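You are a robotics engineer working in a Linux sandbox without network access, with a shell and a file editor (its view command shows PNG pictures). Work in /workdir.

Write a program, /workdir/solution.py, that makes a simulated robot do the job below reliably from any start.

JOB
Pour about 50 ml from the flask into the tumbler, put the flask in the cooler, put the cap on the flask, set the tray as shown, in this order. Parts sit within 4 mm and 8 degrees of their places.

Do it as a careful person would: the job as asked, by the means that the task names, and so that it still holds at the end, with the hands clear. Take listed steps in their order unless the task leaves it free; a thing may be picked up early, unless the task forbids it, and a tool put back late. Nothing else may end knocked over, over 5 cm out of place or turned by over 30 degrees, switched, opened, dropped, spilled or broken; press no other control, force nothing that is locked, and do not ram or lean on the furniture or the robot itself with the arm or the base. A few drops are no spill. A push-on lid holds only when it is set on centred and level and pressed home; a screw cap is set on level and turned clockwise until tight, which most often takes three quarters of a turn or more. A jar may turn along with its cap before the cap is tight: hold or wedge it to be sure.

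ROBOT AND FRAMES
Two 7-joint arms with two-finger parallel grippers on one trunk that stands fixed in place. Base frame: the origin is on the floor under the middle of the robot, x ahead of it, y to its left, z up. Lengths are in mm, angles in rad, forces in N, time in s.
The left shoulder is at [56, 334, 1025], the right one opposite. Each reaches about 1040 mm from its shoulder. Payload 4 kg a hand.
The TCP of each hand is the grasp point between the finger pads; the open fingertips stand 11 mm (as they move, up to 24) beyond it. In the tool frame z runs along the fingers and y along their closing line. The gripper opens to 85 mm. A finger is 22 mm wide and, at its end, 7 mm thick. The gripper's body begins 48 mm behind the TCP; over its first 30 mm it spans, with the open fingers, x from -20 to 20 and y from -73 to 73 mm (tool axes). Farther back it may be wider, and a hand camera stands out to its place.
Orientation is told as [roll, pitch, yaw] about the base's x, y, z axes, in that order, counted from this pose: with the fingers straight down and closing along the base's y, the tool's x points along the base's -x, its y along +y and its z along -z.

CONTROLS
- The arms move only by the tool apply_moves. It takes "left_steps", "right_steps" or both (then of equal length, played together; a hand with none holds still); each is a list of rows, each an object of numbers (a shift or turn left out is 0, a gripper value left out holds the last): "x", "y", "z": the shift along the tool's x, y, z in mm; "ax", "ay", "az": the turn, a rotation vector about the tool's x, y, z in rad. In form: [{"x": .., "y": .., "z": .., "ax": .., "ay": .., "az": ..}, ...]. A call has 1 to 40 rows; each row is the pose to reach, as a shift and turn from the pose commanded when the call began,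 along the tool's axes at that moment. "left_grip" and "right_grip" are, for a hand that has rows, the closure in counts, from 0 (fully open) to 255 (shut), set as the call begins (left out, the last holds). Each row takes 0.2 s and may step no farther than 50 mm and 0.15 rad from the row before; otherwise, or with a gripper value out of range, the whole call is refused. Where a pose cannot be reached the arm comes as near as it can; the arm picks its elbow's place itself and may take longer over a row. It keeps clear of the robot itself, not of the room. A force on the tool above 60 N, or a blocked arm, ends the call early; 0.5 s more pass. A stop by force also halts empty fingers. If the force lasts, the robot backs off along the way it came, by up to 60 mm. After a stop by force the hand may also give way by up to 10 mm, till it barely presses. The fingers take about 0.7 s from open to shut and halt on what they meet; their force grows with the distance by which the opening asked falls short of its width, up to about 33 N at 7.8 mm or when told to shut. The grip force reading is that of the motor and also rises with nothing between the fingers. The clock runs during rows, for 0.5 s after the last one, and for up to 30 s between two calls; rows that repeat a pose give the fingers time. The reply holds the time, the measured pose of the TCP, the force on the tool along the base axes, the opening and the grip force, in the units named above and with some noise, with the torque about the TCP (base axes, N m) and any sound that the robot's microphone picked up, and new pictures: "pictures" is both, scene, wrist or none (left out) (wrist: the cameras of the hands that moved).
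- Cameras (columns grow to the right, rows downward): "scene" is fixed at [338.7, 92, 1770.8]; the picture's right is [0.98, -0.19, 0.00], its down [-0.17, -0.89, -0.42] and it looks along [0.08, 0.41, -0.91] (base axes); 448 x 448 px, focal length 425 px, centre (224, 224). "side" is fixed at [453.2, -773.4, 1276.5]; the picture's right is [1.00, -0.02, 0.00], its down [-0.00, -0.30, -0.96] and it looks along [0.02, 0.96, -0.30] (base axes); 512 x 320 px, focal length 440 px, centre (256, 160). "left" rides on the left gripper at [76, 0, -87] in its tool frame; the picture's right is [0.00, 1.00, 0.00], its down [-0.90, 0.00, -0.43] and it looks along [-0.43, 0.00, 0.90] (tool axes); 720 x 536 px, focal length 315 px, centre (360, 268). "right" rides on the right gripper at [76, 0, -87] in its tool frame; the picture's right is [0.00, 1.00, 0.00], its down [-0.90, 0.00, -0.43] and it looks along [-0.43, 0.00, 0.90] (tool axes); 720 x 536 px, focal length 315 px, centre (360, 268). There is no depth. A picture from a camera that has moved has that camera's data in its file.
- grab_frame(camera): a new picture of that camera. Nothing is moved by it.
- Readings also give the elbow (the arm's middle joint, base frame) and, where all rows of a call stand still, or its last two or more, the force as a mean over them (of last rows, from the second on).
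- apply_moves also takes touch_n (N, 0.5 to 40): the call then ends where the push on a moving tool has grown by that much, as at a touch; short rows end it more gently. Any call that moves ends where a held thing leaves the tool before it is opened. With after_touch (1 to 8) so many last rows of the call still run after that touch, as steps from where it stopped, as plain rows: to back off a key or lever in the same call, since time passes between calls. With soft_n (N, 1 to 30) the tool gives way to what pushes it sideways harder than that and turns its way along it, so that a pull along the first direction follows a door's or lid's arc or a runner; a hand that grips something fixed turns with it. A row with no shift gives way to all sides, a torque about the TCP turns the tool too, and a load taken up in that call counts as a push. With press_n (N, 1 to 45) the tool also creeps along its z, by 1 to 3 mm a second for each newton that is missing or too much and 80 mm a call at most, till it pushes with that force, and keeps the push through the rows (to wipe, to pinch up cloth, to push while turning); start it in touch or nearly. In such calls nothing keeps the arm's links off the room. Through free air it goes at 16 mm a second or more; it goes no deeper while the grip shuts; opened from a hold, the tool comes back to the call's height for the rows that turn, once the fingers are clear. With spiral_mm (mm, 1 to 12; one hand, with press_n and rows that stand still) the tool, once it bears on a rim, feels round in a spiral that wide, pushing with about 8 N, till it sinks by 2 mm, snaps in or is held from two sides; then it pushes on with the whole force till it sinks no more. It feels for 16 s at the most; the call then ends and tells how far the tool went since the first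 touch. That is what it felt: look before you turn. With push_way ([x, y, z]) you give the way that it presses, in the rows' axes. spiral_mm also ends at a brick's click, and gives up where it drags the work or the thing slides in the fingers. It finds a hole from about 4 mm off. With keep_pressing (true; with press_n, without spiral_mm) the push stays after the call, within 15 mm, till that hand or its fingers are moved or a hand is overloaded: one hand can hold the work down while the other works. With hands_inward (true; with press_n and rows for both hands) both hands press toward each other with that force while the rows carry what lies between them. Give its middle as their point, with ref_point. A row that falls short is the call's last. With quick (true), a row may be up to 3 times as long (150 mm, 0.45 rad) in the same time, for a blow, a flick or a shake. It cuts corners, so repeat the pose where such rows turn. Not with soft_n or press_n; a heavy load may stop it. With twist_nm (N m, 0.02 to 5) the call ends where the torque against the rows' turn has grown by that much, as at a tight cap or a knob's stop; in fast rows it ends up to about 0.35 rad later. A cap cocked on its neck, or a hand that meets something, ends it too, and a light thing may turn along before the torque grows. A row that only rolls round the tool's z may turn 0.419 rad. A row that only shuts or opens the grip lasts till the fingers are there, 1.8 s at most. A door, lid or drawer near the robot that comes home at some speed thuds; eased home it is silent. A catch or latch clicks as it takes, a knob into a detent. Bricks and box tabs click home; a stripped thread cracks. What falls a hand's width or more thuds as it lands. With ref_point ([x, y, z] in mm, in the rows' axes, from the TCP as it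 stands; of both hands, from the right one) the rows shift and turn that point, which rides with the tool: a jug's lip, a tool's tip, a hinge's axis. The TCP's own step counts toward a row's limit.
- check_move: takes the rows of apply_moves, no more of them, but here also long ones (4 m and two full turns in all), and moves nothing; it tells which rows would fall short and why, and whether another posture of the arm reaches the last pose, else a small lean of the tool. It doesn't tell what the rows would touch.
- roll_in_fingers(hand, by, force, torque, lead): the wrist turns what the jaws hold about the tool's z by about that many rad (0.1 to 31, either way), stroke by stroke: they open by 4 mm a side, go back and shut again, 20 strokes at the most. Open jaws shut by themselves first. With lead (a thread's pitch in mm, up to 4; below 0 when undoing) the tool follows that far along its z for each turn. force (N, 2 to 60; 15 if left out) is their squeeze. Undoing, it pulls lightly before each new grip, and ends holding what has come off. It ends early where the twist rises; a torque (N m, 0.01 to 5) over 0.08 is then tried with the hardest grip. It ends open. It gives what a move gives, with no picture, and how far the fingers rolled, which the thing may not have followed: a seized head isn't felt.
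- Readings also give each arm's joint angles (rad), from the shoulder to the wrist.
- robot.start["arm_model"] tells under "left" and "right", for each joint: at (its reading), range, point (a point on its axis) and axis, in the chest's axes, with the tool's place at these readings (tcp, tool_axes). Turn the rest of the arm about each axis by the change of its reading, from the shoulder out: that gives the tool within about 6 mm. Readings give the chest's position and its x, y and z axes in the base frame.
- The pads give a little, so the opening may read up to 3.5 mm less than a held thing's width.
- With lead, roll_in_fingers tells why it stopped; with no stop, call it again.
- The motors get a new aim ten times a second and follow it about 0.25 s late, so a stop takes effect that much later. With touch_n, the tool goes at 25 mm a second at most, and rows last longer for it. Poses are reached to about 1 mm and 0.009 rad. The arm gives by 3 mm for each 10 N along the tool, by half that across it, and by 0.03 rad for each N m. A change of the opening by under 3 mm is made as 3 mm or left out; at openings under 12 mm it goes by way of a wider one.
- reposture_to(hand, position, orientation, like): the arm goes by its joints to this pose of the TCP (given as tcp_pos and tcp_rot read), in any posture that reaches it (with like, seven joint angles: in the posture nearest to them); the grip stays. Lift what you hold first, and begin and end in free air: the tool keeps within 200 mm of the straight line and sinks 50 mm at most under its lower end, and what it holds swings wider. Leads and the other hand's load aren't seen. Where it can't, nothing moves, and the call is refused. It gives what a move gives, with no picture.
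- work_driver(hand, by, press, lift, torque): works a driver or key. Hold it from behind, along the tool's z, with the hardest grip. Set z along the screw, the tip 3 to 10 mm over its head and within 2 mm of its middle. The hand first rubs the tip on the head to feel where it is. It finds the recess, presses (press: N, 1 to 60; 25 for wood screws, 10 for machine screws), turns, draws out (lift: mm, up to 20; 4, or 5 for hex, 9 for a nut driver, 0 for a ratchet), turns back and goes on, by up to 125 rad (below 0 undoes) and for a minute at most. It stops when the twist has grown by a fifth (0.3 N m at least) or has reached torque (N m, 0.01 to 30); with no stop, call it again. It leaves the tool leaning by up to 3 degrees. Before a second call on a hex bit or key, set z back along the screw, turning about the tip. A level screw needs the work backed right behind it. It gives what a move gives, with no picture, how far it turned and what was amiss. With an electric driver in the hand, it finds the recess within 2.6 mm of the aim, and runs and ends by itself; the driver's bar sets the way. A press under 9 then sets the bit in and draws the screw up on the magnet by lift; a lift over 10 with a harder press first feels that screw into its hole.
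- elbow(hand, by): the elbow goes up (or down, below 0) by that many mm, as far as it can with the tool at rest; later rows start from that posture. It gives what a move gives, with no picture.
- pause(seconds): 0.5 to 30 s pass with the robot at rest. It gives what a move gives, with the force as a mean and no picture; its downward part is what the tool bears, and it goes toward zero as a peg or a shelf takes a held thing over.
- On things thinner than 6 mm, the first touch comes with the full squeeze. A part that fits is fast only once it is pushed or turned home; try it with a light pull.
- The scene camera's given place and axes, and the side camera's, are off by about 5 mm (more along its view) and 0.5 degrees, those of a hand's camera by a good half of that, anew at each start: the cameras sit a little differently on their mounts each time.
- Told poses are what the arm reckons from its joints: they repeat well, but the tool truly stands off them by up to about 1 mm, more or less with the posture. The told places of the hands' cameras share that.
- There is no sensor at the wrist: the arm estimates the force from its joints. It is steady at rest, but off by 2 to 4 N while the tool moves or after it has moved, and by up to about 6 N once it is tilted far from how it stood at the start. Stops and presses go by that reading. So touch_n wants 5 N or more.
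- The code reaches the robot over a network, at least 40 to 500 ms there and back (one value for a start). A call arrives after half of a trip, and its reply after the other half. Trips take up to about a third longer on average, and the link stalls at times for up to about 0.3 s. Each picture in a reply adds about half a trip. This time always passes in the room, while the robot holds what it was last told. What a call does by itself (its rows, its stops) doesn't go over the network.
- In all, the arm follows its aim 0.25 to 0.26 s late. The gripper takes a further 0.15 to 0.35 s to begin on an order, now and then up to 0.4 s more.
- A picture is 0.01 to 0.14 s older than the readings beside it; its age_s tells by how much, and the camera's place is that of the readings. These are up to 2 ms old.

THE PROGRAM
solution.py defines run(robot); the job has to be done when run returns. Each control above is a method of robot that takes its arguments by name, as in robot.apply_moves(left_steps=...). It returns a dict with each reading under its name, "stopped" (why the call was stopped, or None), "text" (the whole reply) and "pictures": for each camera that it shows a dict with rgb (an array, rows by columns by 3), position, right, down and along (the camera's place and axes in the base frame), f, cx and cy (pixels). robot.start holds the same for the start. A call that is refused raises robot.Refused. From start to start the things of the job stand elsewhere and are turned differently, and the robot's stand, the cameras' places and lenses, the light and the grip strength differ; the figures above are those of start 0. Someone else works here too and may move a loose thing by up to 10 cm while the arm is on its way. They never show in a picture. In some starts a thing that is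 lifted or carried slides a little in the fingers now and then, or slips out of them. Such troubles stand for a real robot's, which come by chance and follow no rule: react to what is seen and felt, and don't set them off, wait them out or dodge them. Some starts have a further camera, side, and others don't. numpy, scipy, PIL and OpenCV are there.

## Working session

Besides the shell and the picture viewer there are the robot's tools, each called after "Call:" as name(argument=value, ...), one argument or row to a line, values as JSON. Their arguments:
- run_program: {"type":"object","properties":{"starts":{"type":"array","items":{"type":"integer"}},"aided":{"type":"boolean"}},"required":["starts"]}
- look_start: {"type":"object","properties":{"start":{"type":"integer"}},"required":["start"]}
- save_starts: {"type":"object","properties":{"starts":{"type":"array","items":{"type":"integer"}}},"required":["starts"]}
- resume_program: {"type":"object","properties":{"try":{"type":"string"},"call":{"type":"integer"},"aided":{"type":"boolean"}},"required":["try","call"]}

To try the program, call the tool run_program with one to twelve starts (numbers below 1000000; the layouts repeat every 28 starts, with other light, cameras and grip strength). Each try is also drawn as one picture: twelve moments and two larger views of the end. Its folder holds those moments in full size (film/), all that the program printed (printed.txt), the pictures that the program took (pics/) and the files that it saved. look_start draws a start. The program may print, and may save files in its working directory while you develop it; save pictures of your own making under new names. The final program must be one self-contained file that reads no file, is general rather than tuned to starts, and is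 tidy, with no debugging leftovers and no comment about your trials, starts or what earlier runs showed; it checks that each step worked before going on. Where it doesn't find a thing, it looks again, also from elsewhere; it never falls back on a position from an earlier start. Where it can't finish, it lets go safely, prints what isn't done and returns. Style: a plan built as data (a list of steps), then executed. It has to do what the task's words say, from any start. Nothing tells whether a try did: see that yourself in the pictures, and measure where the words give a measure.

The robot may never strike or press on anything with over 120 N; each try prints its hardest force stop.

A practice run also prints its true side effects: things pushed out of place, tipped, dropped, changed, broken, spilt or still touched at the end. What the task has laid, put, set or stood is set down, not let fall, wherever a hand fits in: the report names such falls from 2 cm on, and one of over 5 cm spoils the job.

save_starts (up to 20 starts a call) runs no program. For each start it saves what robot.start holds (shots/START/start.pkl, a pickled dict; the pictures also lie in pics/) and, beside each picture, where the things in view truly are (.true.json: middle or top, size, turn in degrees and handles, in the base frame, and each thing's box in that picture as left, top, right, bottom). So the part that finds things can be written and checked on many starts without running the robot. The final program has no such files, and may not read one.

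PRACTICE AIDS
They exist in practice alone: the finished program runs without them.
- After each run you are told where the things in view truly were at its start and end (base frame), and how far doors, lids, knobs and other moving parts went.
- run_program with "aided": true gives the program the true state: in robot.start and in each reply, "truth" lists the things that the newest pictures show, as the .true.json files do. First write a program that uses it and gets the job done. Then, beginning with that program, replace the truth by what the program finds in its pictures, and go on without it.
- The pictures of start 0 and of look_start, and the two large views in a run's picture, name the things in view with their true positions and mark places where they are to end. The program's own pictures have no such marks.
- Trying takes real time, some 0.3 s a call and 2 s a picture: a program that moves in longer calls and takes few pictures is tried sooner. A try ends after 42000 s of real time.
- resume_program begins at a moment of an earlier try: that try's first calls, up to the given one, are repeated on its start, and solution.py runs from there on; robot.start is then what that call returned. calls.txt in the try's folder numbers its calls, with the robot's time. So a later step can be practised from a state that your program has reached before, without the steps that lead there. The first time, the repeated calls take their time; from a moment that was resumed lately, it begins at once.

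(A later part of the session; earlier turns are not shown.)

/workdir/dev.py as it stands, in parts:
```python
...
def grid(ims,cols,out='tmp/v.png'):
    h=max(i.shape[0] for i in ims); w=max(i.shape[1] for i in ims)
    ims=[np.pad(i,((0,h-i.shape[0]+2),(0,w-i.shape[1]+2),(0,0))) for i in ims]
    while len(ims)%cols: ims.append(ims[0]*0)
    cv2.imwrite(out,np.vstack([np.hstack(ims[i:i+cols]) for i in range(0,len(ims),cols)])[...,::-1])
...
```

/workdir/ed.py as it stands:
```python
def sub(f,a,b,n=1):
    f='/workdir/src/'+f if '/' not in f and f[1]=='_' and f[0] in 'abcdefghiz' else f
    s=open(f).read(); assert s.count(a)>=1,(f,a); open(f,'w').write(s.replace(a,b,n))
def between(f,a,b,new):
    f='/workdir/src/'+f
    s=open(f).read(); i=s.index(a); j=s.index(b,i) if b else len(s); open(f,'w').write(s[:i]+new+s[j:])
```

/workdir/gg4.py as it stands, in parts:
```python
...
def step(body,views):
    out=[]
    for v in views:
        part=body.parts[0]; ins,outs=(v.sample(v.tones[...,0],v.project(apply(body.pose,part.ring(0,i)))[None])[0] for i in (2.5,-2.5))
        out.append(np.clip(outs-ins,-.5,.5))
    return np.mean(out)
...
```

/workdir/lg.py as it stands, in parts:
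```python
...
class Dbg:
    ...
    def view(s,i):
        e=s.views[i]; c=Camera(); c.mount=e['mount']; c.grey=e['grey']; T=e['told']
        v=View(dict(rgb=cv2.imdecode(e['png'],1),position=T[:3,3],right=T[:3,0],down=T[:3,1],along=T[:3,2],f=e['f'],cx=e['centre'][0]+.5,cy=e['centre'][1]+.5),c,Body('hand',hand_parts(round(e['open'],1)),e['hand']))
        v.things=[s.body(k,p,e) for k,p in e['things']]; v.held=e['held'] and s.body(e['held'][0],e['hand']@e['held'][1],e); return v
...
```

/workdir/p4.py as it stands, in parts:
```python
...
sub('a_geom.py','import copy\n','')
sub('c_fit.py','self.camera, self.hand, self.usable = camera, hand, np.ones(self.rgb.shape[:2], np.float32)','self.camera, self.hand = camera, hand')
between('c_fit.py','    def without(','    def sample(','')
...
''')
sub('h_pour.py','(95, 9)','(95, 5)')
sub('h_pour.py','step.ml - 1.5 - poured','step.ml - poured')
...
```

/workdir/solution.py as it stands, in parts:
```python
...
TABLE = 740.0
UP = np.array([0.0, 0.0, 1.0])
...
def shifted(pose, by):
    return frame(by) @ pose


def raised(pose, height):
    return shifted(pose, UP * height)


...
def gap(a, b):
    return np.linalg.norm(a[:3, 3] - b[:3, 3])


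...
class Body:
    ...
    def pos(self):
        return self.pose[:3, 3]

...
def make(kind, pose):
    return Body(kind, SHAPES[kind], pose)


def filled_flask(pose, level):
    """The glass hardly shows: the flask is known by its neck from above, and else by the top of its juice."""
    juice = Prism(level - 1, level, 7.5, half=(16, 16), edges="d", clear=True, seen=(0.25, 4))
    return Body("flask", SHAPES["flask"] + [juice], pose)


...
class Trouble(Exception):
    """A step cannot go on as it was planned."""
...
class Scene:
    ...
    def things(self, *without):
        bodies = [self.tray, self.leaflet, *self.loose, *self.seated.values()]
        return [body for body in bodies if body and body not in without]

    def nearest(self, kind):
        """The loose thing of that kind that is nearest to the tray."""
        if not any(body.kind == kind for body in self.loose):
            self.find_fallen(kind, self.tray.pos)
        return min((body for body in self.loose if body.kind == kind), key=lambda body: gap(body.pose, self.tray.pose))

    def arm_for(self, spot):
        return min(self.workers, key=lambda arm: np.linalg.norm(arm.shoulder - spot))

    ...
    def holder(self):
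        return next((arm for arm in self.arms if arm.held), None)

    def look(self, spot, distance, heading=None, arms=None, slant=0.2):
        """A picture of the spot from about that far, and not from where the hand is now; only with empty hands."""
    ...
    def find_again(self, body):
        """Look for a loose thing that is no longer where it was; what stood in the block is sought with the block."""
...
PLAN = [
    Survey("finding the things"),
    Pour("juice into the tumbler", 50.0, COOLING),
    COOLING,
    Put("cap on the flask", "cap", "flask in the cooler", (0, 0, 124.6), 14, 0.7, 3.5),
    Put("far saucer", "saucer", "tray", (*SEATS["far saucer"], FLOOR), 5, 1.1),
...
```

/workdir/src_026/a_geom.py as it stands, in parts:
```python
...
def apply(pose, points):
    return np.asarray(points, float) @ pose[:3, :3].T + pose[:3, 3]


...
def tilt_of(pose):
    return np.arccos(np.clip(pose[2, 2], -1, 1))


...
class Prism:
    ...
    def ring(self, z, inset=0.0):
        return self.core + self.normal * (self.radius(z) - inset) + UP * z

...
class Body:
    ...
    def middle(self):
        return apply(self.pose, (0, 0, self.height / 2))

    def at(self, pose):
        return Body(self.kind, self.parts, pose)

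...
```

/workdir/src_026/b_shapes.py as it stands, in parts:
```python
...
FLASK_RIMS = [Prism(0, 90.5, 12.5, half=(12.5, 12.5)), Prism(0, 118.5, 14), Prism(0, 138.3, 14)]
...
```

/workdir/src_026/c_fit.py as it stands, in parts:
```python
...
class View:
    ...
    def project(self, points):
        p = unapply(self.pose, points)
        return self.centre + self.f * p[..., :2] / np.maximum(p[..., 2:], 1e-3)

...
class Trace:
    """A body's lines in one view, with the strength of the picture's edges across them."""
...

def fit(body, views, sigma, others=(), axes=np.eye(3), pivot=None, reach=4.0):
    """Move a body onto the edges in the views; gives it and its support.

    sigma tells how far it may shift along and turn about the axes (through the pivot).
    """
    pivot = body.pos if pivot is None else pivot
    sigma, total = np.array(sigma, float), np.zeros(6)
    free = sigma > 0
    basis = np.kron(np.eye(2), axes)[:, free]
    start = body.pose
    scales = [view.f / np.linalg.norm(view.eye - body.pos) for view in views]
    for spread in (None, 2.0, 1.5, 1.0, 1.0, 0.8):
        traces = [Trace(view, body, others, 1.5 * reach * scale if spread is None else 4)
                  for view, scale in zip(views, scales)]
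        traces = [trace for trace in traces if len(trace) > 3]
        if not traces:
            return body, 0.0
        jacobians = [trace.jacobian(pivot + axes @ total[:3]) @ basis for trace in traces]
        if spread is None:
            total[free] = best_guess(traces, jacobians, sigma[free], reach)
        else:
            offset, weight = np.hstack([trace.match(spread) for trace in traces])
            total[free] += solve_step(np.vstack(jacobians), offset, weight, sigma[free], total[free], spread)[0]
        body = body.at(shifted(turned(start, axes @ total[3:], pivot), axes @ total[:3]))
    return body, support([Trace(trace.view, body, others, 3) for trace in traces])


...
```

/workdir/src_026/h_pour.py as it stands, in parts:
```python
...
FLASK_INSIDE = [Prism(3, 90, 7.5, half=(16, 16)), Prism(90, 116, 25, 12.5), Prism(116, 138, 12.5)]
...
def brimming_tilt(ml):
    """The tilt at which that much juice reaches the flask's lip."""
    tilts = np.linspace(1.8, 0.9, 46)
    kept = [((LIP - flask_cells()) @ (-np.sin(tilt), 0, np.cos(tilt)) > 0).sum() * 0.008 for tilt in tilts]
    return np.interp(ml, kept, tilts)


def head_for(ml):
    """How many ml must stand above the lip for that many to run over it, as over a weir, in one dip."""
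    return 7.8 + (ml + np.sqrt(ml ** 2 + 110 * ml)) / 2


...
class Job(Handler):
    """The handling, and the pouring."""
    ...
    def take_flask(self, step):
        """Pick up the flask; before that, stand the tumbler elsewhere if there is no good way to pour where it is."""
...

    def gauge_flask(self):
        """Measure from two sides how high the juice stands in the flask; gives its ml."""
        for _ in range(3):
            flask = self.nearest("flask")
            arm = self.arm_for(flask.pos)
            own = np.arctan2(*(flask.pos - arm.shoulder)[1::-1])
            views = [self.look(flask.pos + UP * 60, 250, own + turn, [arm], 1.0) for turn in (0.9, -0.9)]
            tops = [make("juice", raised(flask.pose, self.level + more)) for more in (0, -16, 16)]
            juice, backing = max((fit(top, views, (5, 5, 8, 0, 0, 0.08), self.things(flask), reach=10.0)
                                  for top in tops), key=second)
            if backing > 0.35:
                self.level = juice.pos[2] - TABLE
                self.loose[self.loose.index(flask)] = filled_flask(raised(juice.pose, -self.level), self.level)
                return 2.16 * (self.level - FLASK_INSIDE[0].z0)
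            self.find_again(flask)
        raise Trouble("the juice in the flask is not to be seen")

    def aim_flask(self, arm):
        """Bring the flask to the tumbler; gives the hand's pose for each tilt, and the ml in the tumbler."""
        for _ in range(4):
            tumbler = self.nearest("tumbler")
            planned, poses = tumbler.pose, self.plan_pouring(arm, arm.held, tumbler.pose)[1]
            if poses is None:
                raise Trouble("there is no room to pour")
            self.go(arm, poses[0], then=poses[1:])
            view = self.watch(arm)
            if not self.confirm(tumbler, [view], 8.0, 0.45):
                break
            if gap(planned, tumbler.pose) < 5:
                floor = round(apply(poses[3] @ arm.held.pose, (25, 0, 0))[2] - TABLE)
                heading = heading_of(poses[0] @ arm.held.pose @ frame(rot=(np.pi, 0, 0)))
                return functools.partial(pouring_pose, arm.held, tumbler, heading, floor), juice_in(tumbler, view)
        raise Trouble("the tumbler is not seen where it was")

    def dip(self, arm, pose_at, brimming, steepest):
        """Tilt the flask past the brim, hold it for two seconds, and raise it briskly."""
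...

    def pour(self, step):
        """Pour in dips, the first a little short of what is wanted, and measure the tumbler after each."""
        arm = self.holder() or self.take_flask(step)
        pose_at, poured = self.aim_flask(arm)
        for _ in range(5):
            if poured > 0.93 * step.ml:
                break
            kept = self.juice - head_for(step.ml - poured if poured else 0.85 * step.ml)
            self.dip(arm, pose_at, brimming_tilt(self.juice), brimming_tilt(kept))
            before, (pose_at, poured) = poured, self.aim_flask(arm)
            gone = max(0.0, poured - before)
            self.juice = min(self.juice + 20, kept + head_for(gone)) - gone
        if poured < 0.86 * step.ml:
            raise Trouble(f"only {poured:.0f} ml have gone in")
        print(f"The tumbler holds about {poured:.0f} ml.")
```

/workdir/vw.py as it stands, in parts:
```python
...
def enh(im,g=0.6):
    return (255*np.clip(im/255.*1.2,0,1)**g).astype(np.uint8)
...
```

```bash
cd /workdir && cp -r src src_028 && python - <<'E'
from ed import *
sub('c_fit.py','''def fit(body, views, sigma''','''def sharpness(body, views, others):
    """How strong the edges on a body's lines are in the mean, from 0 to 1."""
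    strength = np.vstack([Trace(view, body, others, 1).strength[:, 2:-2] for view in views]).max(1)
    return np.minimum(strength / 0.06, 1).sum() / (len(strength) + 8)


def fit(body, views, sigma''')
between('h_pour.py','    def gauge_flask(','    def aim_flask(','''    def gauge_flask(self):
        """Measure from two sides how high the juice stands in the flask; gives its ml."""
        for aside in (0.0, 0.4, -0.4):
            flask = self.nearest("flask")
            arm, others = self.arm_for(flask.pos), self.things(flask)
            own = np.arctan2(*(flask.pos - arm.shoulder)[1::-1])
            views = [self.look(flask.pos + UP * 60, 250, own + aside + turn, [arm], 1.0) for turn in (0.9, -0.9)]
            tops = [make("juice", raised(flask.pose, level)) for level in (self.level, *range(30, 80, 8))]
            juice, backing = max((fit(top, views, (5, 5, 8, 0, 0, 0.08), others, reach=10.0) for top in tops),
                                 key=lambda found: sharpness(found[0], views, others))
            if backing > 0.33:
                self.level = juice.pos[2] - TABLE
                self.loose[self.loose.index(flask)] = filled_flask(raised(juice.pose, -self.level), self.level)
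                return 2.16 * (self.level - FLASK_INSIDE[0].z0)
            self.find_again(flask)
        raise Trouble("the juice in the flask is not to be seen")

''')
sub('h_pour.py','''    def aim_flask(self, arm):
        """Bring the flask to the tumbler; gives the hand's pose for each tilt, and the ml in the tumbler."""
''','''    def aim_flask(self, arm, steady=0.0):
        """Bring the flask to the tumbler; gives the hand's pose for each tilt, and the ml in the tumbler.

        A tumbler that is seen less than `steady` from where it was has not moved, and the two places are averaged.
        """
''')
sub('h_pour.py','''            if gap(planned, tumbler.pose) < 5:
''','''            if gap(planned, tumbler.pose) < steady:
                tumbler.pose = shifted(planned, (tumbler.pos - planned[:3, 3]) / 3)
            if gap(planned, tumbler.pose) < 5:
''')
between('h_pour.py','    def pour(self, step):','        if poured < 0.86','''    def pour(self, step):
        """Pour in dips, the first well short of what is wanted, and measure the tumbler after each.

        What a dip gave corrects the estimate of the flask's juice, the more so the larger the dip was meant to be.
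        """
        arm = self.holder() or self.take_flask(step)
        pose_at, poured = self.aim_flask(arm)
        for _ in range(6):
            if poured > 0.93 * step.ml:
                break
            wanted = min(step.ml - poured, 0.65 * step.ml)
            self.dip(arm, pose_at, brimming_tilt(self.juice), brimming_tilt(self.juice - head_for(wanted)))
            before, (pose_at, poured) = poured, self.aim_flask(arm, 2.0)
            gone = max(0.0, poured - before)
            self.juice += min(20, head_for(gone) - head_for(wanted)) * wanted / (wanted + 5) - gone
''')
E
awk 'length>120' src/*.py
cat > t_pour.py <<'E'

PLAN[:]=PLAN[:3]
OUT=[]
_ji=juice_in
def juice_in(t,v):
    m=_ji(t,v); OUT.append('ml%.1f'%m); return m
_gf=Job.gauge_flask
def gauge_flask(self):
    l=self.level; n=len(VIEWS); j=_gf(self); OUT.append('level %.0f>%.0f (%d views)'%(l,self.level,len(VIEWS)-n)); return j
Job.gauge_flask=gauge_flask
_run2=run
def run(robot):
    try: _run2(robot)
    finally: print(' | '.join(OUT))
E
cat t_run.py t_say.py | head -60; cat src/*.py t_dbg.py t_run.py t_say.py t_pour.py > solution.py; python -c "import solution"
```

```text
_run=run
_init=Job.__init__
def __init__(self,robot): _init(self,robot); JOB[0]=self
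Job.__init__=__init__
_co=carry_out
def carry_out(job,step):
    n=len(LOG); _co(job,step); OUT.append('%s %d'%(step.name[:9],len(LOG)-n)+(' %.1f'%np.linalg.norm((job.seated[step.name].pos-job.place(step)[:3,3])[:2]) if step.name in job.seated else ''))
OUT=[]
def run(robot):
    try: _run(robot)
    finally: save(); print(' | '.join(OUT))
_ins=Handler.inspect
def inspect(self,arm,step):
    n=len(VIEWS); r=_ins(self,arm,step)
    if len(VIEWS)>n+1 or not r:
        F=[f for f in FITS if f['by']=='inspect' and f['views'][0]==n]; b=self.seated[step.name]
        print('  insp',step.name,r,n,['%.2f %.1f %.1f'%(f['s'],np.linalg.norm(b.at(f['after']).middle-b.at(self.place(step)).middle),np.degrees(tilt_of(f['after']))) for f in F])
    return r
Handler.inspect=inspect

_ji=juice_in
def juice_in(t,v):
    m=_ji(t,v); OUT.append('ml%.0f'%m); return m
```

```bash
cd /workdir && python - <<'E'
s=open('t_pour.py').read()
s=s.replace("OUT=[]\n_ji=juice_in\ndef juice_in(t,v):\n    m=_ji(t,v); OUT.append('ml%.1f'%m); return m\n","")
s=s[:s.index("_run2=run")]
open('t_pour.py','w').write(s); print(s)
E
cat src/*.py t_dbg.py t_run.py t_say.py t_pour.py > solution.py; python -c "import solution"
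```

```text
PLAN[:]=PLAN[:3]
_gf=Job.gauge_flask
def gauge_flask(self):
    l=self.level; n=len(VIEWS); j=_gf(self); OUT.append('level %.0f>%.0f (%d views)'%(l,self.level,len(VIEWS)-n)); return j
Job.gauge_flask=gauge_flask
```

Call:
run_program(
  starts=[240,241,232,233,229,239,236,234],
  aided=true,
)

```text
start 240: the program ran to its end; ended at 217 s after 96 calls; force stops 0; side effects: none; picture: runs/029_start240/film.png
truly, at the start (base frame, mm): flask middle [806.0, 400.0, 809.0], turned -150.0 degrees; tumbler middle [618.0, 367.0, 774.0], turned 45.0 degrees; cooler top [521.0, 463.0, 748.0], turned 134.0 degrees; bamboo drinks tray middle [456.0, 473.0, 760.0], turned -46.0 degrees; wooden saucer middle [266.0, 581.0, 748.0], turned 18.0 degrees; wooden saucer middle [362.0, 836.0, 748.0], turned -64.0 degrees; blue tea cup middle [333.0, 659.0, 774.0], turned -19.0 degrees; drink stirrer middle [220.0, 653.0, 799.0], turned -48.0 degrees; drink stirrer middle [255.0, 685.0, 799.0], turned -48.0 degrees; smoked plum pot middle [576.0, 248.0, 758.0], turned 169.0 degrees; toothpick pot middle [688.0, 309.0, 769.0], turned 99.0 degrees; wooden pot lid middle [666.0, 131.0, 755.0], turned 35.0 degrees; carrying handle middle [210.0, 699.0, 833.0], turned -48.0 degrees; drilled block middle [223.0, 685.0, 756.0], turned 42.0 degrees
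truly, at the end (base frame, mm): flask middle [521.0, 466.0, 817.0], turned -135.0 degrees; tumbler middle [618.0, 367.0, 774.0], turned 45.0 degrees; cooler top [521.0, 464.0, 748.0], turned 134.0 degrees; bamboo drinks tray middle [456.0, 473.0, 760.0], turned -46.0 degrees; wooden saucer middle [266.0, 581.0, 748.0], turned 18.0 degrees; wooden saucer middle [362.0, 836.0, 748.0], turned -64.0 degrees; blue tea cup middle [333.0, 659.0, 774.0], turned -19.0 degrees; drink stirrer middle [220.0, 653.0, 799.0], turned -48.0 degrees; drink stirrer middle [255.0, 685.0, 799.0], turned -48.0 degrees; smoked plum pot middle [576.0, 248.0, 758.0], turned 169.0 degrees; toothpick pot middle [688.0, 309.0, 769.0], turned 99.0 degrees; wooden pot lid middle [666.0, 131.0, 755.0], turned 35.0 degrees; carrying handle middle [210.0, 699.0, 833.0], turned -48.0 degrees; leaflet middle [628.0, 635.0, 873.0], turned -45.0 degrees
The tumbler holds about 56 ml.
finding t 24 | level 76>73 (2 views) | ml0 | ml0 | ml56 | juice int 37 | flask in  29 2.0

start 241: the program ran to its end; ended at 249 s after 99 calls; force stops 0; side effects: none; picture: runs/029_start241/film.png
truly, at the start (base frame, mm): flask middle [477.0, -480.0, 809.0], turned 125.0 degrees; tumbler middle [587.0, -436.0, 774.0], turned 55.0 degrees; cooler top [641.0, -149.0, 748.0], turned 80.0 degrees; bamboo drinks tray middle [610.0, -91.0, 760.0], turned -100.0 degrees; wooden saucer middle [550.0, 130.0, 748.0], turned -124.0 degrees; wooden saucer middle [663.0, 116.0, 748.0], turned -171.0 degrees; blue tea cup middle [809.0, 203.0, 774.0], turned 12.0 degrees; drink stirrer middle [571.0, 227.0, 799.0], turned -78.0 degrees; drink stirrer middle [618.0, 237.0, 799.0], turned -78.0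 degrees; smoked plum pot middle [764.0, -372.0, 758.0], turned -101.0 degrees; toothpick pot middle [518.0, -334.0, 769.0], turned -82.0 degrees; wooden pot lid middle [675.0, -413.0, 755.0], turned 5.0 degrees; carrying handle middle [587.0, 271.0, 833.0], turned -78.0 degrees; leaflet middle [838.0, -87.0, 873.0], turned -90.0 degrees; drilled block middle [590.0, 253.0, 756.0], turned 12.0 degrees; handle divider middle [560.0, -595.0, 809.0], turned -90.0 degrees
truly, at the end (base frame, mm): flask middle [641.0, -149.0, 817.0], turned 173.0 degrees; tumbler middle [587.0, -436.0, 774.0], turned 55.0 degrees; cooler top [641.0, -149.0, 748.0], turned 80.0 degrees; bamboo drinks tray middle [610.0, -91.0, 760.0], turned -100.0 degrees; wooden saucer middle [550.0, 130.0, 748.0], turned -124.0 degrees; wooden saucer middle [663.0, 116.0, 748.0], turned -171.0 degrees; blue tea cup middle [809.0, 203.0, 774.0], turned 12.0 degrees; drink stirrer middle [571.0, 227.0, 799.0], turned -78.0 degrees; drink stirrer middle [618.0, 237.0, 799.0], turned -78.0 degrees; smoked plum pot middle [764.0, -372.0, 758.0], turned -101.0 degrees; toothpick pot middle [518.0, -334.0, 769.0], turned -82.0 degrees; wooden pot lid middle [675.0, -413.0, 755.0], turned 5.0 degrees; carrying handle middle [587.0, 271.0, 833.0], turned -78.0 degrees; handle divider middle [560.0, -595.0, 809.0], turned -90.0 degrees; folded blue t-shirt middle [435.0, 486.0, 770.0], turned -89.0 degrees; scrubbing brush middle [415.0, -620.0, 779.0], turned -90.0 degrees
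The tumbler holds about 50 ml.
finding t 35 | level 64>73 (2 views) | ml0 | ml35 | ml46 | ml50 | juice int 46 | flask in  12 0.8

start 232: the program ran to its end; ended at 228 s after 95 calls; force stops 0; side effects: none; picture: runs/029_start232/film.png
truly, at the start (base frame, mm): flask middle [118.0, -656.0, 809.0], turned -163.0 degrees; tumbler middle [378.0, -381.0, 774.0], turned 37.0 degrees; cooler top [470.0, -549.0, 748.0], turned 45.0 degrees; bamboo drinks tray middle [479.0, -484.0, 760.0], turned -135.0 degrees; wooden saucer middle [572.0, -290.0, 748.0], turned -147.0 degrees; wooden saucer middle [734.0, -146.0, 748.0], turned -156.0 degrees; blue tea cup middle [661.0, -358.0, 774.0], turned -20.0 degrees; drink stirrer middle [671.0, -255.0, 799.0], turned -135.0 degrees; drink stirrer middle [704.0, -290.0, 799.0], turned -135.0 degrees; smoked plum pot middle [307.0, -638.0, 758.0], turned -123.0 degrees; toothpick pot middle [253.0, -536.0, 769.0], turned -65.0 degrees; wooden pot lid middle [211.0, -745.0, 755.0], turned 149.0 degrees; carrying handle middle [716.0, -244.0, 833.0], turned -135.0 degrees; folded blue t-shirt middle [757.0, 71.0, 770.0], turned -134.0 degrees; folded white t-shirt middle [766.0, 71.0, 750.0], turned -136.0 degrees; drilled block middle [703.0, -257.0, 756.0], turned -45.0 degrees
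truly, at the end (base frame, mm): flask middle [472.0, -552.0, 817.0], turned -46.0 degrees; tumbler middle [378.0, -381.0, 774.0], turned 37.0 degrees; cooler top [470.0, -550.0, 748.0], turned 45.0 degrees; bamboo drinks tray middle [479.0, -485.0, 760.0], turned -135.0 degrees; wooden saucer middle [572.0, -290.0, 748.0], turned -147.0 degrees; wooden saucer middle [734.0, -146.0, 748.0], turned -156.0 degrees; blue tea cup middle [661.0, -358.0, 774.0], turned -20.0 degrees; drink stirrer middle [671.0, -255.0, 799.0], turned -135.0 degrees; drink stirrer middle [704.0, -290.0, 799.0], turned -135.0 degrees; smoked plum pot middle [307.0, -638.0, 758.0], turned -123.0 degrees; toothpick pot middle [253.0, -536.0, 769.0], turned -65.0 degrees; wooden pot lid middle [211.0, -745.0, 755.0], turned 149.0 degrees; carrying handle middle [716.0, -244.0, 833.0], turned -135.0 degrees; leaflet middle [644.0, -631.0, 873.0], turned -134.0 degrees
juice into the tumbler: there is no clear way for the hand; trying again
The tumbler holds about 49 ml.
finding t 24 | level 57>67 (2 views) | ml0 | ml34 | ml46 | ml46 | ml49 | juice int 54 | flask in  12 1.5

start 233: the program ran to its end; ended at 196 s after 81 calls; force stops 0; side effects: none; picture: runs/029_start233/film.png
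truly, at the start (base frame, mm): flask middle [360.0, -728.0, 809.0], turned 124.0 degrees; tumbler middle [290.0, -552.0, 774.0], turned -135.0 degrees; cooler top [512.0, -491.0, 748.0], turned 43.0 degrees; bamboo drinks tray middle [523.0, -427.0, 760.0], turned -137.0 degrees; wooden saucer middle [599.0, -214.0, 748.0], turned 96.0 degrees; wooden saucer middle [704.0, -318.0, 748.0], turned -110.0 degrees; blue tea cup middle [851.0, -178.0, 774.0], turned -46.0 degrees; drink stirrer middle [718.0, -219.0, 799.0], turned -137.0 degrees; drink stirrer middle [751.0, -254.0, 799.0], turned -137.0 degrees; smoked plum pot middle [375.0, -582.0, 758.0], turned 162.0 degrees; toothpick pot middle [376.0, -361.0, 769.0], turned 50.0 degrees; wooden pot lid middle [218.0, -671.0, 755.0], turned 83.0 degrees; carrying handle middle [764.0, -209.0, 833.0], turned -137.0 degrees; cap middle [345.0, -413.0, 748.0], turned -32.0 degrees
truly, at the end (base frame, mm): flask middle [513.0, -491.0, 817.0], turned 133.0 degrees; tumbler middle [290.0, -552.0, 774.0], turned -135.0 degrees; cooler top [512.0, -491.0, 748.0], turned 43.0 degrees; bamboo drinks tray middle [523.0, -427.0, 760.0], turned -137.0 degrees; wooden saucer middle [599.0, -214.0, 748.0], turned 96.0 degrees; wooden saucer middle [704.0, -318.0, 748.0], turned -110.0 degrees; blue tea cup middle [851.0, -178.0, 774.0], turned -46.0 degrees; drink stirrer middle [718.0, -219.0, 799.0], turned -137.0 degrees; drink stirrer middle [751.0, -254.0, 799.0], turned -137.0 degrees; smoked plum pot middle [375.0, -582.0, 758.0], turned 162.0 degrees; toothpick pot middle [376.0, -361.0, 769.0], turned 50.0 degrees; wooden pot lid middle [218.0, -671.0, 755.0], turned 83.0 degrees; carrying handle middle [764.0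, -209.0, 833.0], turned -137.0 degrees; leaflet middle [706.0, -550.0, 873.0], turned -134.0 degrees; cap middle [345.0, -413.0, 748.0], turned -32.0 degrees
The tumbler holds about 48 ml.
finding t 24 | level 72>73 (2 views) | ml0 | ml32 | ml48 | juice int 40 | flask in  12 1.5

start 229: the program ran to its end; ended at 253 s after 102 calls; force stops 0; side effects: none; picture: runs/029_start229/film.png
truly, at the start (base frame, mm): flask middle [455.0, -455.0, 809.0], turned 178.0 degrees; tumbler middle [506.0, -358.0, 774.0], turned 174.0 degrees; cooler top [610.0, -147.0, 748.0], turned 90.0 degrees; bamboo drinks tray middle [570.0, -95.0, 760.0], turned -90.0 degrees; wooden saucer middle [415.0, 32.0, 748.0], turned -75.0 degrees; wooden saucer middle [534.0, 112.0, 748.0], turned 112.0 degrees; blue tea cup middle [623.0, 110.0, 774.0], turned 163.0 degrees; drink stirrer middle [558.0, 233.0, 799.0], turned -85.0 degrees; drink stirrer middle [606.0, 238.0, 799.0], turned -85.0 degrees; smoked plum pot middle [591.0, -367.0, 758.0], turned 175.0 degrees; toothpick pot middle [445.0, -62.0, 769.0], turned -11.0 degrees; wooden pot lid middle [595.0, -470.0, 755.0], turned 29.0 degrees; carrying handle middle [579.0, 275.0, 833.0], turned -85.0 degrees; drilled block middle [580.0, 257.0, 756.0], turned 5.0 degrees; cap middle [432.0, -238.0, 748.0], turned 160.0 degrees; handle divider middle [510.0, -595.0, 809.0], turned -90.0 degrees
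truly, at the end (base frame, mm): flask middle [612.0, -148.0, 817.0], turned -91.0 degrees; tumbler middle [506.0, -358.0, 774.0], turned 174.0 degrees; cooler top [610.0, -147.0, 748.0], turned 90.0 degrees; bamboo drinks tray middle [570.0, -95.0, 760.0], turned -90.0 degrees; wooden saucer middle [415.0, 32.0, 748.0], turned -75.0 degrees; wooden saucer middle [534.0, 112.0, 748.0], turned 112.0 degrees; blue tea cup middle [623.0, 110.0, 774.0], turned 163.0 degrees; drink stirrer middle [558.0, 233.0, 799.0], turned -85.0 degrees; drink stirrer middle [606.0, 238.0, 799.0], turned -85.0 degrees; smoked plum pot middle [591.0, -367.0, 758.0], turned 175.0 degrees; toothpick pot middle [445.0, -62.0, 769.0], turned -11.0 degrees; wooden pot lid middle [595.0, -470.0, 755.0], turned 29.0 degrees; carrying handle middle [579.0, 275.0, 833.0], turned -85.0 degrees; handle divider middle [510.0, -595.0, 809.0], turned -90.0 degrees; folded blue t-shirt middle [385.0, 486.0, 770.0], turned -89.0 degrees; scrubbing brush middle [365.0, -620.0, 779.0], turned -90.0 degrees
The tumbler holds about 51 ml.
finding t 38 | level 66>66 (2 views) | ml0 | ml27 | ml46 | ml51 | juice int 47 | flask in  12 1.5

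start 239: the program ran to its end; ended at 228 s after 100 calls; force stops 0; side effects: none; picture: runs/029_start239/film.png
truly, at the start (base frame, mm): flask middle [580.0, -387.0, 809.0], turned -88.0 degrees; tumbler middle [577.0, -255.0, 774.0], turned -171.0 degrees; cooler top [719.0, -100.0, 748.0], turned 90.0 degrees; bamboo drinks tray middle [679.0, -49.0, 760.0], turned -90.0 degrees; wooden saucer middle [571.0, 172.0, 748.0], turned -68.0 degrees; wooden saucer middle [721.0, 165.0, 748.0], turned -68.0 degrees; blue tea cup middle [794.0, 274.0, 774.0], turned 19.0 degrees; drink stirrer middle [622.0, 265.0, 799.0], turned -81.0 degrees; drink stirrer middle [669.0, 272.0, 799.0], turned -81.0 degrees; smoked plum pot middle [729.0, -254.0, 758.0], turned -68.0 degrees; toothpick pot middle [782.0, -402.0, 769.0], turned 145.0 degrees; wooden pot lid middle [673.0, -363.0, 755.0], turned 83.0 degrees; carrying handle middle [639.0, 308.0, 833.0], turned -81.0 degrees; scrubbing brush middle [465.0, -570.0, 779.0], turned -90.0 degrees; handle divider middle [610.0, -545.0, 809.0], turned -90.0 degrees; cap middle [617.0, -461.0, 748.0], turned 9.0 degrees
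truly, at the end (base frame, mm): flask middle [720.0, -99.0, 817.0], turned -89.0 degrees; tumbler middle [577.0, -255.0, 774.0], turned -171.0 degrees; cooler top [719.0, -100.0, 748.0], turned 90.0 degrees; bamboo drinks tray middle [679.0, -49.0, 760.0], turned -90.0 degrees; wooden saucer middle [571.0, 172.0, 748.0], turned -68.0 degrees; wooden saucer middle [721.0, 165.0, 748.0], turned -68.0 degrees; blue tea cup middle [794.0, 274.0, 774.0], turned 19.0 degrees; drink stirrer middle [622.0, 265.0, 799.0], turned -81.0 degrees; drink stirrer middle [669.0, 272.0, 799.0], turned -81.0 degrees; smoked plum pot middle [729.0, -254.0, 758.0], turned -68.0 degrees; toothpick pot middle [782.0, -402.0, 769.0], turned 145.0 degrees; wooden pot lid middle [673.0, -363.0, 755.0], turned 83.0 degrees; carrying handle middle [639.0, 308.0, 833.0], turned -81.0 degrees; scrubbing brush middle [465.0, -570.0, 779.0], turned -90.0 degrees; folded blue t-shirt middle [485.0, 536.0, 770.0], turned -89.0 degrees; handle divider middle [610.0, -545.0, 809.0], turned -90.0 degrees
The tumbler holds about 50 ml.
finding t 37 | level 70>67 (2 views) | ml0 | ml30 | ml46 | ml50 | juice int 46 | flask in  12 1.4

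start 236: the program ran to its end; ended at 254 s after 119 calls; force stops 0; side effects: none; picture: runs/029_start236/film.png
truly, at the start (base frame, mm): flask middle [678.0, -456.0, 809.0], turned -76.0 degrees; tumbler middle [848.0, -324.0, 774.0], turned 102.0 degrees; cooler top [693.0, -83.0, 748.0], turned 96.0 degrees; bamboo drinks tray middle [648.0, -35.0, 760.0], turned -84.0 degrees; wooden saucer middle [635.0, 171.0, 748.0], turned -177.0 degrees; wooden saucer middle [812.0, 283.0, 748.0], turned 85.0 degrees; blue tea cup middle [771.0, 208.0, 774.0], turned -94.0 degrees; drink stirrer middle [602.0, 244.0, 799.0], turned -94.0 degrees; drink stirrer middle [650.0, 241.0, 799.0], turned -94.0 degrees; smoked plum pot middle [690.0, -247.0, 758.0], turned -142.0 degrees; toothpick pot middle [590.0, -262.0, 769.0], turned 68.0 degrees; wooden pot lid middle [590.0, -337.0, 755.0], turned 62.0 degrees; carrying handle middle [628.0, 283.0, 833.0], turned -94.0 degrees
truly, at the end (base frame, mm): flask middle [692.0, -83.0, 817.0], turned 7.0 degrees; tumbler middle [550.0, -412.0, 774.0], turned 27.0 degrees; cooler top [693.0, -83.0, 748.0], turned 96.0 degrees; bamboo drinks tray middle [648.0, -35.0, 760.0], turned -84.0 degrees; wooden saucer middle [635.0, 171.0, 748.0], turned -177.0 degrees; wooden saucer middle [812.0, 283.0, 748.0], turned 85.0 degrees; blue tea cup middle [771.0, 208.0, 774.0], turned -94.0 degrees; drink stirrer middle [602.0, 244.0, 799.0], turned -94.0 degrees; drink stirrer middle [650.0, 241.0, 799.0], turned -94.0 degrees; smoked plum pot middle [690.0, -247.0, 758.0], turned -142.0 degrees; toothpick pot middle [590.0, -262.0, 769.0], turned 68.0 degrees; wooden pot lid middle [590.0, -337.0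, 755.0], turned 62.0 degrees; carrying handle middle [628.0, 283.0, 833.0], turned -94.0 degrees; scrubbing brush middle [465.0, -570.0, 779.0], turned -90.0 degrees; folded blue t-shirt middle [485.0, 536.0, 770.0], turned -89.0 degrees; handle divider middle [610.0, -545.0, 809.0], turned -90.0 degrees
The tumbler holds about 49 ml.
finding t 39 | level 55>57 (2 views) | ml0 | ml33 | ml49 | juice int 59 | flask in  12 1.1

start 234: the program ran to its end; ended at 244 s after 96 calls; force stops 0; side effects: none; picture: runs/029_start234/film.png
truly, at the start (base frame, mm): flask middle [527.0, -320.0, 809.0], turned -179.0 degrees; tumbler middle [533.0, -241.0, 774.0], turned -3.0 degrees; cooler top [660.0, -97.0, 748.0], turned 90.0 degrees; bamboo drinks tray middle [620.0, -45.0, 760.0], turned -90.0 degrees; wooden saucer middle [477.0, 100.0, 748.0], turned -19.0 degrees; wooden saucer middle [579.0, 157.0, 748.0], turned -63.0 degrees; blue tea cup middle [789.0, 287.0, 774.0], turned 130.0 degrees; drink stirrer middle [576.0, 270.0, 799.0], turned -90.0 degrees; drink stirrer middle [624.0, 271.0, 799.0], turned -90.0 degrees; smoked plum pot middle [613.0, -265.0, 758.0], turned 71.0 degrees; toothpick pot middle [557.0, -398.0, 769.0], turned -166.0 degrees; wooden pot lid middle [782.0, -380.0, 755.0], turned 98.0 degrees; carrying handle middle [600.0, 310.0, 833.0], turned -90.0 degrees
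truly, at the end (base frame, mm): flask middle [660.0, -96.0, 817.0], turned -91.0 degrees; tumbler middle [533.0, -241.0, 774.0], turned -3.0 degrees; cooler top [660.0, -97.0, 748.0], turned 90.0 degrees; bamboo drinks tray middle [620.0, -45.0, 760.0], turned -90.0 degrees; wooden saucer middle [477.0, 100.0, 748.0], turned -19.0 degrees; wooden saucer middle [579.0, 157.0, 748.0], turned -63.0 degrees; blue tea cup middle [789.0, 287.0, 774.0], turned 130.0 degrees; drink stirrer middle [576.0, 270.0, 799.0], turned -90.0 degrees; drink stirrer middle [624.0, 271.0, 799.0], turned -90.0 degrees; smoked plum pot middle [613.0, -265.0, 758.0], turned 71.0 degrees; toothpick pot middle [557.0, -398.0, 769.0], turned -166.0 degrees; wooden pot lid middle [782.0, -380.0, 755.0], turned 98.0 degrees; carrying handle middle [600.0, 310.0, 833.0], turned -90.0 degrees; handle divider middle [560.0, -545.0, 809.0], turned -90.0 degrees; scrubbing brush middle [415.0, -570.0, 779.0], turned -90.0 degrees; folded blue t-shirt middle [435.0, 536.0, 770.0], turned -89.0 degrees
The tumbler holds about 47 ml.
finding t 39 | level 55>54 (2 views) | ml0 | ml36 | ml47 | juice int 40 | flask in  12 1.4
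```

```bash
cd /workdir && cat t_dbg.py | head -40; python - <<'E'
from lg import *
D=Dbg('029_start240')
for e in D.log[44:64]:
    print(e['n'],e['by'][-4:-1],e['control'][:6],e['rows'],'t%.1f'%e['t'],e['pose'][:3,3].round(),'z',e['pose'][:3,2].round(2),'q',np.round(e['q'],2),e['force'],e['extra'],e['tail'][0][:200] if e['control']!='grab_frame' else '')
E
```

```text
import pickle,sys,traceback,time
np.set_printoptions(precision=1,suppress=True,linewidth=200)
LOG=[]; VIEWS=[]; JOB=[None]
_call=Arm.call
def call(self,control,**a):
    r=_call(self,control,**a)
    extra={k:v for k,v in r.items() if not k.startswith(('left','right','chest')) and k not in('text','pictures','truth','time_s') and v}
    tail=[l for l in r['text'].split('\n') if not l.startswith(('left','right','chest','time_s','truth'))]
    if control=='check_move': tail=[r['text']]
    LOG.append(dict(aim=self.aim.copy(),steps=a.get(self.name+'_steps'),n=len(LOG),arm=self.name,control=control,opt={k:v for k,v in a.items() if 'steps' not in k},rows=len(a.get(self.name+'_steps',())),t=r.get('time_s'),pose=self.pose,open=self.opening,force=self.state[self.name+'_wrist_force'],q=self.joints,extra=extra,tail=tail,truth=r.get('truth'),by=[f.name for f in traceback.extract_stack()[-6:-1]]))
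    return r
Arm.call=call
_view=Arm.view
def view(self):
    v=_view(self); j=JOB[0]
    VIEWS.append(dict(n=len(LOG)-1,png=cv2.imencode('.png',v.rgb)[1],told=v.told.copy(),f=v.f,centre=v.centre,side=self.name,hand=v.hand.pose,open=self.opening,mount=self.camera.mount,grey=self.camera.grey,level=j.level,table=j.table and j.table.pose,
      things=[(b.kind,b.pose.copy()) for b in j.things()],held=self.held and (self.held.kind,self.held.pose.copy()),by=[f.name for f in traceback.extract_stack()[-4:-1]]))
    v.n=len(VIEWS)-1
    return v
Arm.view=view
_fit=fit; FITS=[]
def fit(body,views,sigma,*a,**k):
    b,s=_fit(body,views,sigma,*a,**k)
    FITS.append(dict(kind=body.kind,views=[getattr(v,'n',-1) for v in views],before=body.pose.copy(),after=b.pose.copy(),s=s,sigma=sigma,by=traceback.extract_stack()[-2].name))
    return b,s
def save(): pickle.dump(dict(log=LOG,views=VIEWS,fits=FITS),open('dbg.pkl','wb'))

_tr=dict(ACTIONS)
def _loud(f):
    def g(job,step):
        try: return f(job,step)
        except Trouble: raise
        except Exception: traceback.print_exc(limit=-3,file=sys.stdout); raise
    return g
for _k in _tr: ACTIONS[_k]=_loud(_tr[_k])Traceback (most recent call last):
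  File "<stdin>", line 4, in <module>
TypeError: must be real number, not NoneType
```

```bash
cd /workdir && python - <<'E'
from lg import *
D=Dbg('029_start240')
for e in D.log[36:64]:
    if e['control'] in('grab_frame',): continue
    print(e['n'],e['by'][-4:-1],e['control'][:6],e['rows'],e['t'],e['pose'][:3,3].round(),'z',e['pose'][:3,2].round(2),'q',np.round(e['q'],2),e['force'],e['extra'],' '.join(e['tail'])[:200] if e['control']=='check_move' else '',e['opt'].get('by',''))
E
```

```text
36 ['take', 'go', 'rest'] repost 0 93.8 [ 456.  545. 1126.] z [ 0.  0. -1.] q [-0.49  0.33  0.01  1.2  -0.    1.61  0.01] [0.9, -2.1, 0.3] {}  
37 ['go', 'travel', '<genexpr>'] check_ 39 None [ 456.  545. 1126.] z [ 0.  0. -1.] q [-0.49  0.33  0.01  1.2  -0.    1.61  0.01] [0.9, -2.1, 0.3] {} every row is in reach 
38 ['go', 'travel', 'follow'] apply_ 12 97.1 [806. 399. 915.] z [ 0.52  0.31 -0.8 ] q [ 0.17  0.83  0.25  1.24  0.31  0.56 -0.81] [0.6, 0.5, 1.5] {}  
40 ['take', 'move', 'follow'] apply_ 2 98.5 [807. 400. 915.] z [ 0.52  0.3  -0.8 ] q [ 0.16  0.83  0.23  1.25  0.31  0.55 -0.79] [1.3, 0.0, 1.1] {}  
41 ['take', 'move', 'follow'] apply_ 22 103.5 [806. 400. 820.] z [ 0.53  0.3  -0.79] q [ 0.2   0.96  0.31  1.32  0.32  0.34 -0.88] [0.4, -0.4, 2.3] {}  
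42 ['take', 'close_on', 'grip'] apply_ 1 105.5 [806. 399. 821.] z [ 0.53  0.31 -0.79] q [ 0.2   0.96  0.31  1.32  0.32  0.34 -0.88] [0.4, -0.3, 4.5] {}  
43 ['rise', 'move', 'follow'] apply_ 5 107.1 [807. 400. 838.] z [ 0.53  0.31 -0.79] q [ 0.2   0.94  0.3   1.31  0.31  0.38 -0.87] [1.4, -0.1, -1.7] {}  
45 ['go', 'travel', '<genexpr>'] check_ 25 None [807. 400. 838.] z [ 0.53  0.31 -0.79] q [ 0.2   0.94  0.3   1.31  0.31  0.38 -0.87] [1.4, -0.1, -1.7] {} every row is in reach 
46 ['go', 'travel', 'follow'] apply_ 36 117.2 [587. 485. 908.] z [ 0.1  -0.38 -0.92] q [-0.93  0.92 -0.9   1.28  0.28  1.2   1.48] [0.0, -1.6, -1.3] {}  
48 ['pour', 'dip', 'follow'] apply_ 19 122.7 [606. 416. 832.] z [-0.15  0.55 -0.82] q [-0.03  0.98 -0.35  1.24  0.84  1.39  0.75] [-0.2, 0.2, 0.2] {}  
49 ['g', 'pour', 'dip'] apply_ 29 129.2 [606. 413. 855.] z [-0.09  0.34 -0.94] q [-0.21  0.88 -0.48  1.29  0.73  1.29  0.86] [0.2, -0.9, -2.7] {}  
50 ['pour', 'dip', 'follow'] apply_ 15 132.9 [588. 480. 922.] z [ 0.1  -0.36 -0.93] q [-0.91  0.89 -0.89  1.27  0.29  1.22  1.45] [0.8, -2.9, -2.1] {}  
51 ['aim_flask', 'go', 'travel'] elbow 0 135.3 [587. 480. 922.] z [ 0.1  -0.36 -0.93] q [-0.62  0.74 -0.25  1.28 -0.22  1.21  1.82] [0.4, -1.8, -2.2] {}  48.38451715350266
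52 ['go', 'travel', '<genexpr>'] check_ 8 None [587. 480. 922.] z [ 0.1  -0.36 -0.93] q [-0.62  0.74 -0.25  1.28 -0.22  1.21  1.82] [0.4, -1.8, -2.2] {} every row is in reach 
53 ['go', 'travel', 'follow'] apply_ 2 136.6 [587. 480. 922.] z [ 0.1  -0.36 -0.93] q [-0.62  0.74 -0.25  1.28 -0.22  1.21  1.82] [0.4, -1.8, -2.2] {}  
55 ['pour', 'dip', 'follow'] apply_ 21 142.4 [606. 411. 828.] z [-0.17  0.63 -0.75] q [0.31 1.02 0.26 1.2  0.45 1.28 0.96] [-1.5, 0.1, -0.5] {}  
56 ['g', 'pour', 'dip'] apply_ 29 148.9 [607. 408. 858.] z [-0.1   0.39 -0.92] q [0.14 0.84 0.13 1.29 0.33 1.16 1.11] [-0.6, 0.1, -1.5] {}  
57 ['pour', 'dip', 'follow'] apply_ 15 152.6 [589. 477. 925.] z [ 0.09 -0.31 -0.95] q [-0.58  0.72 -0.23  1.29 -0.19  1.2   1.78] [1.3, -1.9, -1.2] {}  
58 ['go', 'travel', '<genexpr>'] check_ 7 None [589. 477. 925.] z [ 0.09 -0.31 -0.95] q [-0.58  0.72 -0.23  1.29 -0.19  1.2   1.78] [1.3, -1.9, -1.2] {} every row is in reach 
59 ['go', 'travel', 'follow'] apply_ 1 153.9 [589. 476. 925.] z [ 0.09 -0.31 -0.95] q [-0.58  0.72 -0.23  1.29 -0.19  1.2   1.78] [1.4, -2.0, -1.1] {}  
61 ['go', 'travel', '<genexpr>'] check_ 29 None [589. 476. 925.] z [ 0.09 -0.31 -0.95] q [-0.58  0.72 -0.23  1.29 -0.19  1.2   1.78] [1.4, -2.0, -1.1] {} every row is in reach 
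62 ['go', 'travel', 'follow'] apply_ 24 160.7 [524. 466. 899.] z [ 0.39  0.38 -0.84] q [ 0.65  0.53  0.98  2.16 -0.61  0.2  -0.05] [1.2, 0.0, -0.1] {}  
```

```bash
cd /workdir && cat > fv.py <<'E'
from lg import *
def table(run,show=False):
    D=Dbg(run); ims=[]
    for i,e in enumerate(D.views):
        if not(e['held'] and e['held'][0]=='flask'): continue
        v=D.view(i); t=[t for t in D.log[e['n']]['truth'] or () if t['name']=='flask']
        nxt=D.views[i+1]['held'] if i+1<len(D.views) and D.views[i+1]['held'] else e['held']
        b0,b1=v.held,v.held.at(e['hand']@nxt[1])
        print(i,e['n'],'before',b0.middle.round(1),round(np.degrees(tilt_of(b0.pose)),1),'after',b1.middle.round(1),round(np.degrees(tilt_of(b1.pose)),1),'truth',t and (t[0]['centre'],t[0]['tilt']))
        if show and len(ims)<8:
            im=cv2.resize(enh(v.rgb),None,fx=1.3,fy=1.3,interpolation=cv2.INTER_CUBIC)
            for b,c in ((b0,(0,255,0)),(b1,(255,0,255))):
                for rim in FLASK_RIMS:
                    for p in v.project(apply(b.pose,rim.ring(rim.z1)))[::2]: cv2.circle(im,tuple(((p+.5)*1.3).astype(int).tolist()),1,c,-1)
            ims.append(im[270:620,300:640][::-1,::-1].copy())
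    if show: grid(ims,4)
if __name__=='__main__':
    for r in sys.argv[1:]: print(r); table(r,r==sys.argv[1])
E
python fv.py 029_start240 | head -14
```

```text
029_start240
10 44 before [807.  399.9 826.8] 0.1 after [807.  399.9 826.8] 0.1 truth ([806.0, 402.0, 826.0], 0)
11 47 before [586.1 487.1 897.4] 14.1 after [585.1 491.5 884.1] 12.9 truth ([584.0, 492.0, 881.0], 12)
12 54 before [585.6 487.3 897.9] 14.5 after [584.9 489.3 894.1] 11.6 truth ([585.0, 488.0, 895.0], 10)
13 60 before [586.3 487.2 898.2] 14.5 after [586.3 487.2 898.2] 14.5 truth ([587.0, 485.0, 898.0], 13)
14 63 before [520.7 463.7 869.7] 0.2 after [520.7 463.7 869.7] 0.2 truth ([522.0, 467.0, 871.0], 1)
15 66 before [521.  462.4 852.8] 0.3 after [521.  462.4 852.8] 0.3 truth ([522.0, 465.0, 854.0], 1)
16 70 before [521.8 462.1 843.5] 0.2 after [521.8 462.1 843.5] 0.2 truth ([523.0, 465.0, 845.0], 1)
17 72 before [521.9 462.  861.7] 0.1 after [521.9 462.  861.7] 0.1 truth ([523.0, 465.0, 863.0], 2)
18 76 before [521.  462.3 843.2] 0.1 after [521.  462.3 843.2] 0.1 truth ([522.0, 465.0, 845.0], 2)
19 78 before [520.9 462.4 861.2] 0.1 after [520.9 462.4 861.2] 0.1 truth ([522.0, 465.0, 863.0], 2)
20 81 before [523.7 464.1 845.5] 0.3 after [523.7 464.1 845.5] 0.3 truth ([525.0, 467.0, 847.0], 1)
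21 83 before [523.7 464.2 863.1] 0.3 after [523.7 464.2 863.1] 0.3 truth ([524.0, 467.0, 865.0], 1)
22 86 before [519.4 460.8 816. ] 0.2 after [519.4 460.8 816. ] 0.2 truth ([520.0, 464.0, 817.0], 1)
```

View /workdir/tmp/v.png

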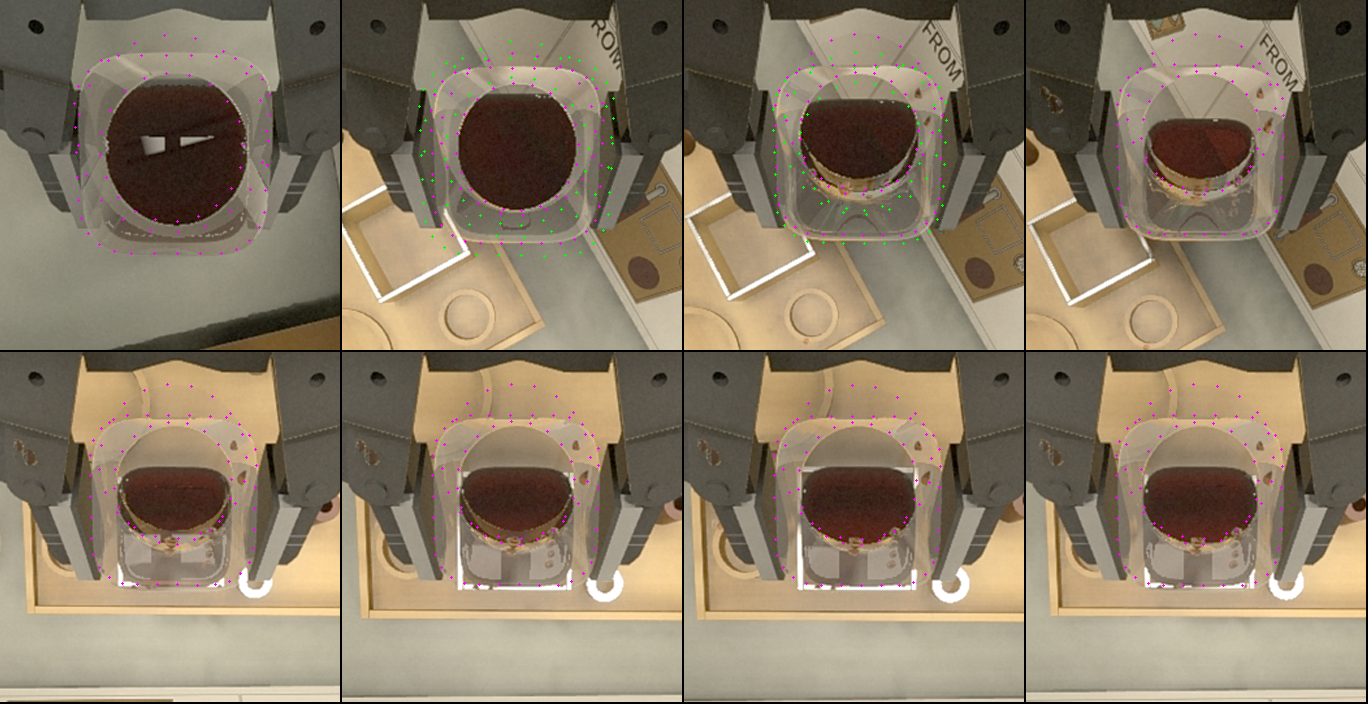

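```bash
cd /workdir && python - <<'E'
from ed import *
sub('h_pour.py',"self.juice += min(20, head_for(gone) - head_for(wanted)) * wanted / (wanted + 5) - gone","self.juice += np.clip(head_for(gone) - head_for(wanted), -28, 20) * wanted / (wanted + 5) - gone")
E
cat > caps.py <<'E'
from dev import *
import sys
ims=[]
for r in sorted(glob.glob(f'runs/{sys.argv[1]}_*')):
    F=sorted(glob.glob(r+'/pics/*_[lr]*.png'))
    im=cv2.imread(r+'/film.png')[...,::-1]; 
    im=cv2.imread(sorted(glob.glob(r+'/film/*.png'))[-1])[...,::-1]; print(im.shape,end=' ')
    im=cv2.resize(enh(im.copy()),(440,440),interpolation=cv2.INTER_CUBIC)[40:400,50:390].copy(); cv2.putText(im,r[-3:],(3,15),0,.6,(255,255,0),2); ims.append(im)
grid(ims,4)
E
python caps.py 028
```

```text
(400, 640, 3) (400, 640, 3) (400, 640, 3) (400, 640, 3) (400, 640, 3) (400, 640, 3) (400, 640, 3) (400, 640, 3) (400, 640, 3) (400, 640, 3) (400, 640, 3) (400, 640, 3) 
```

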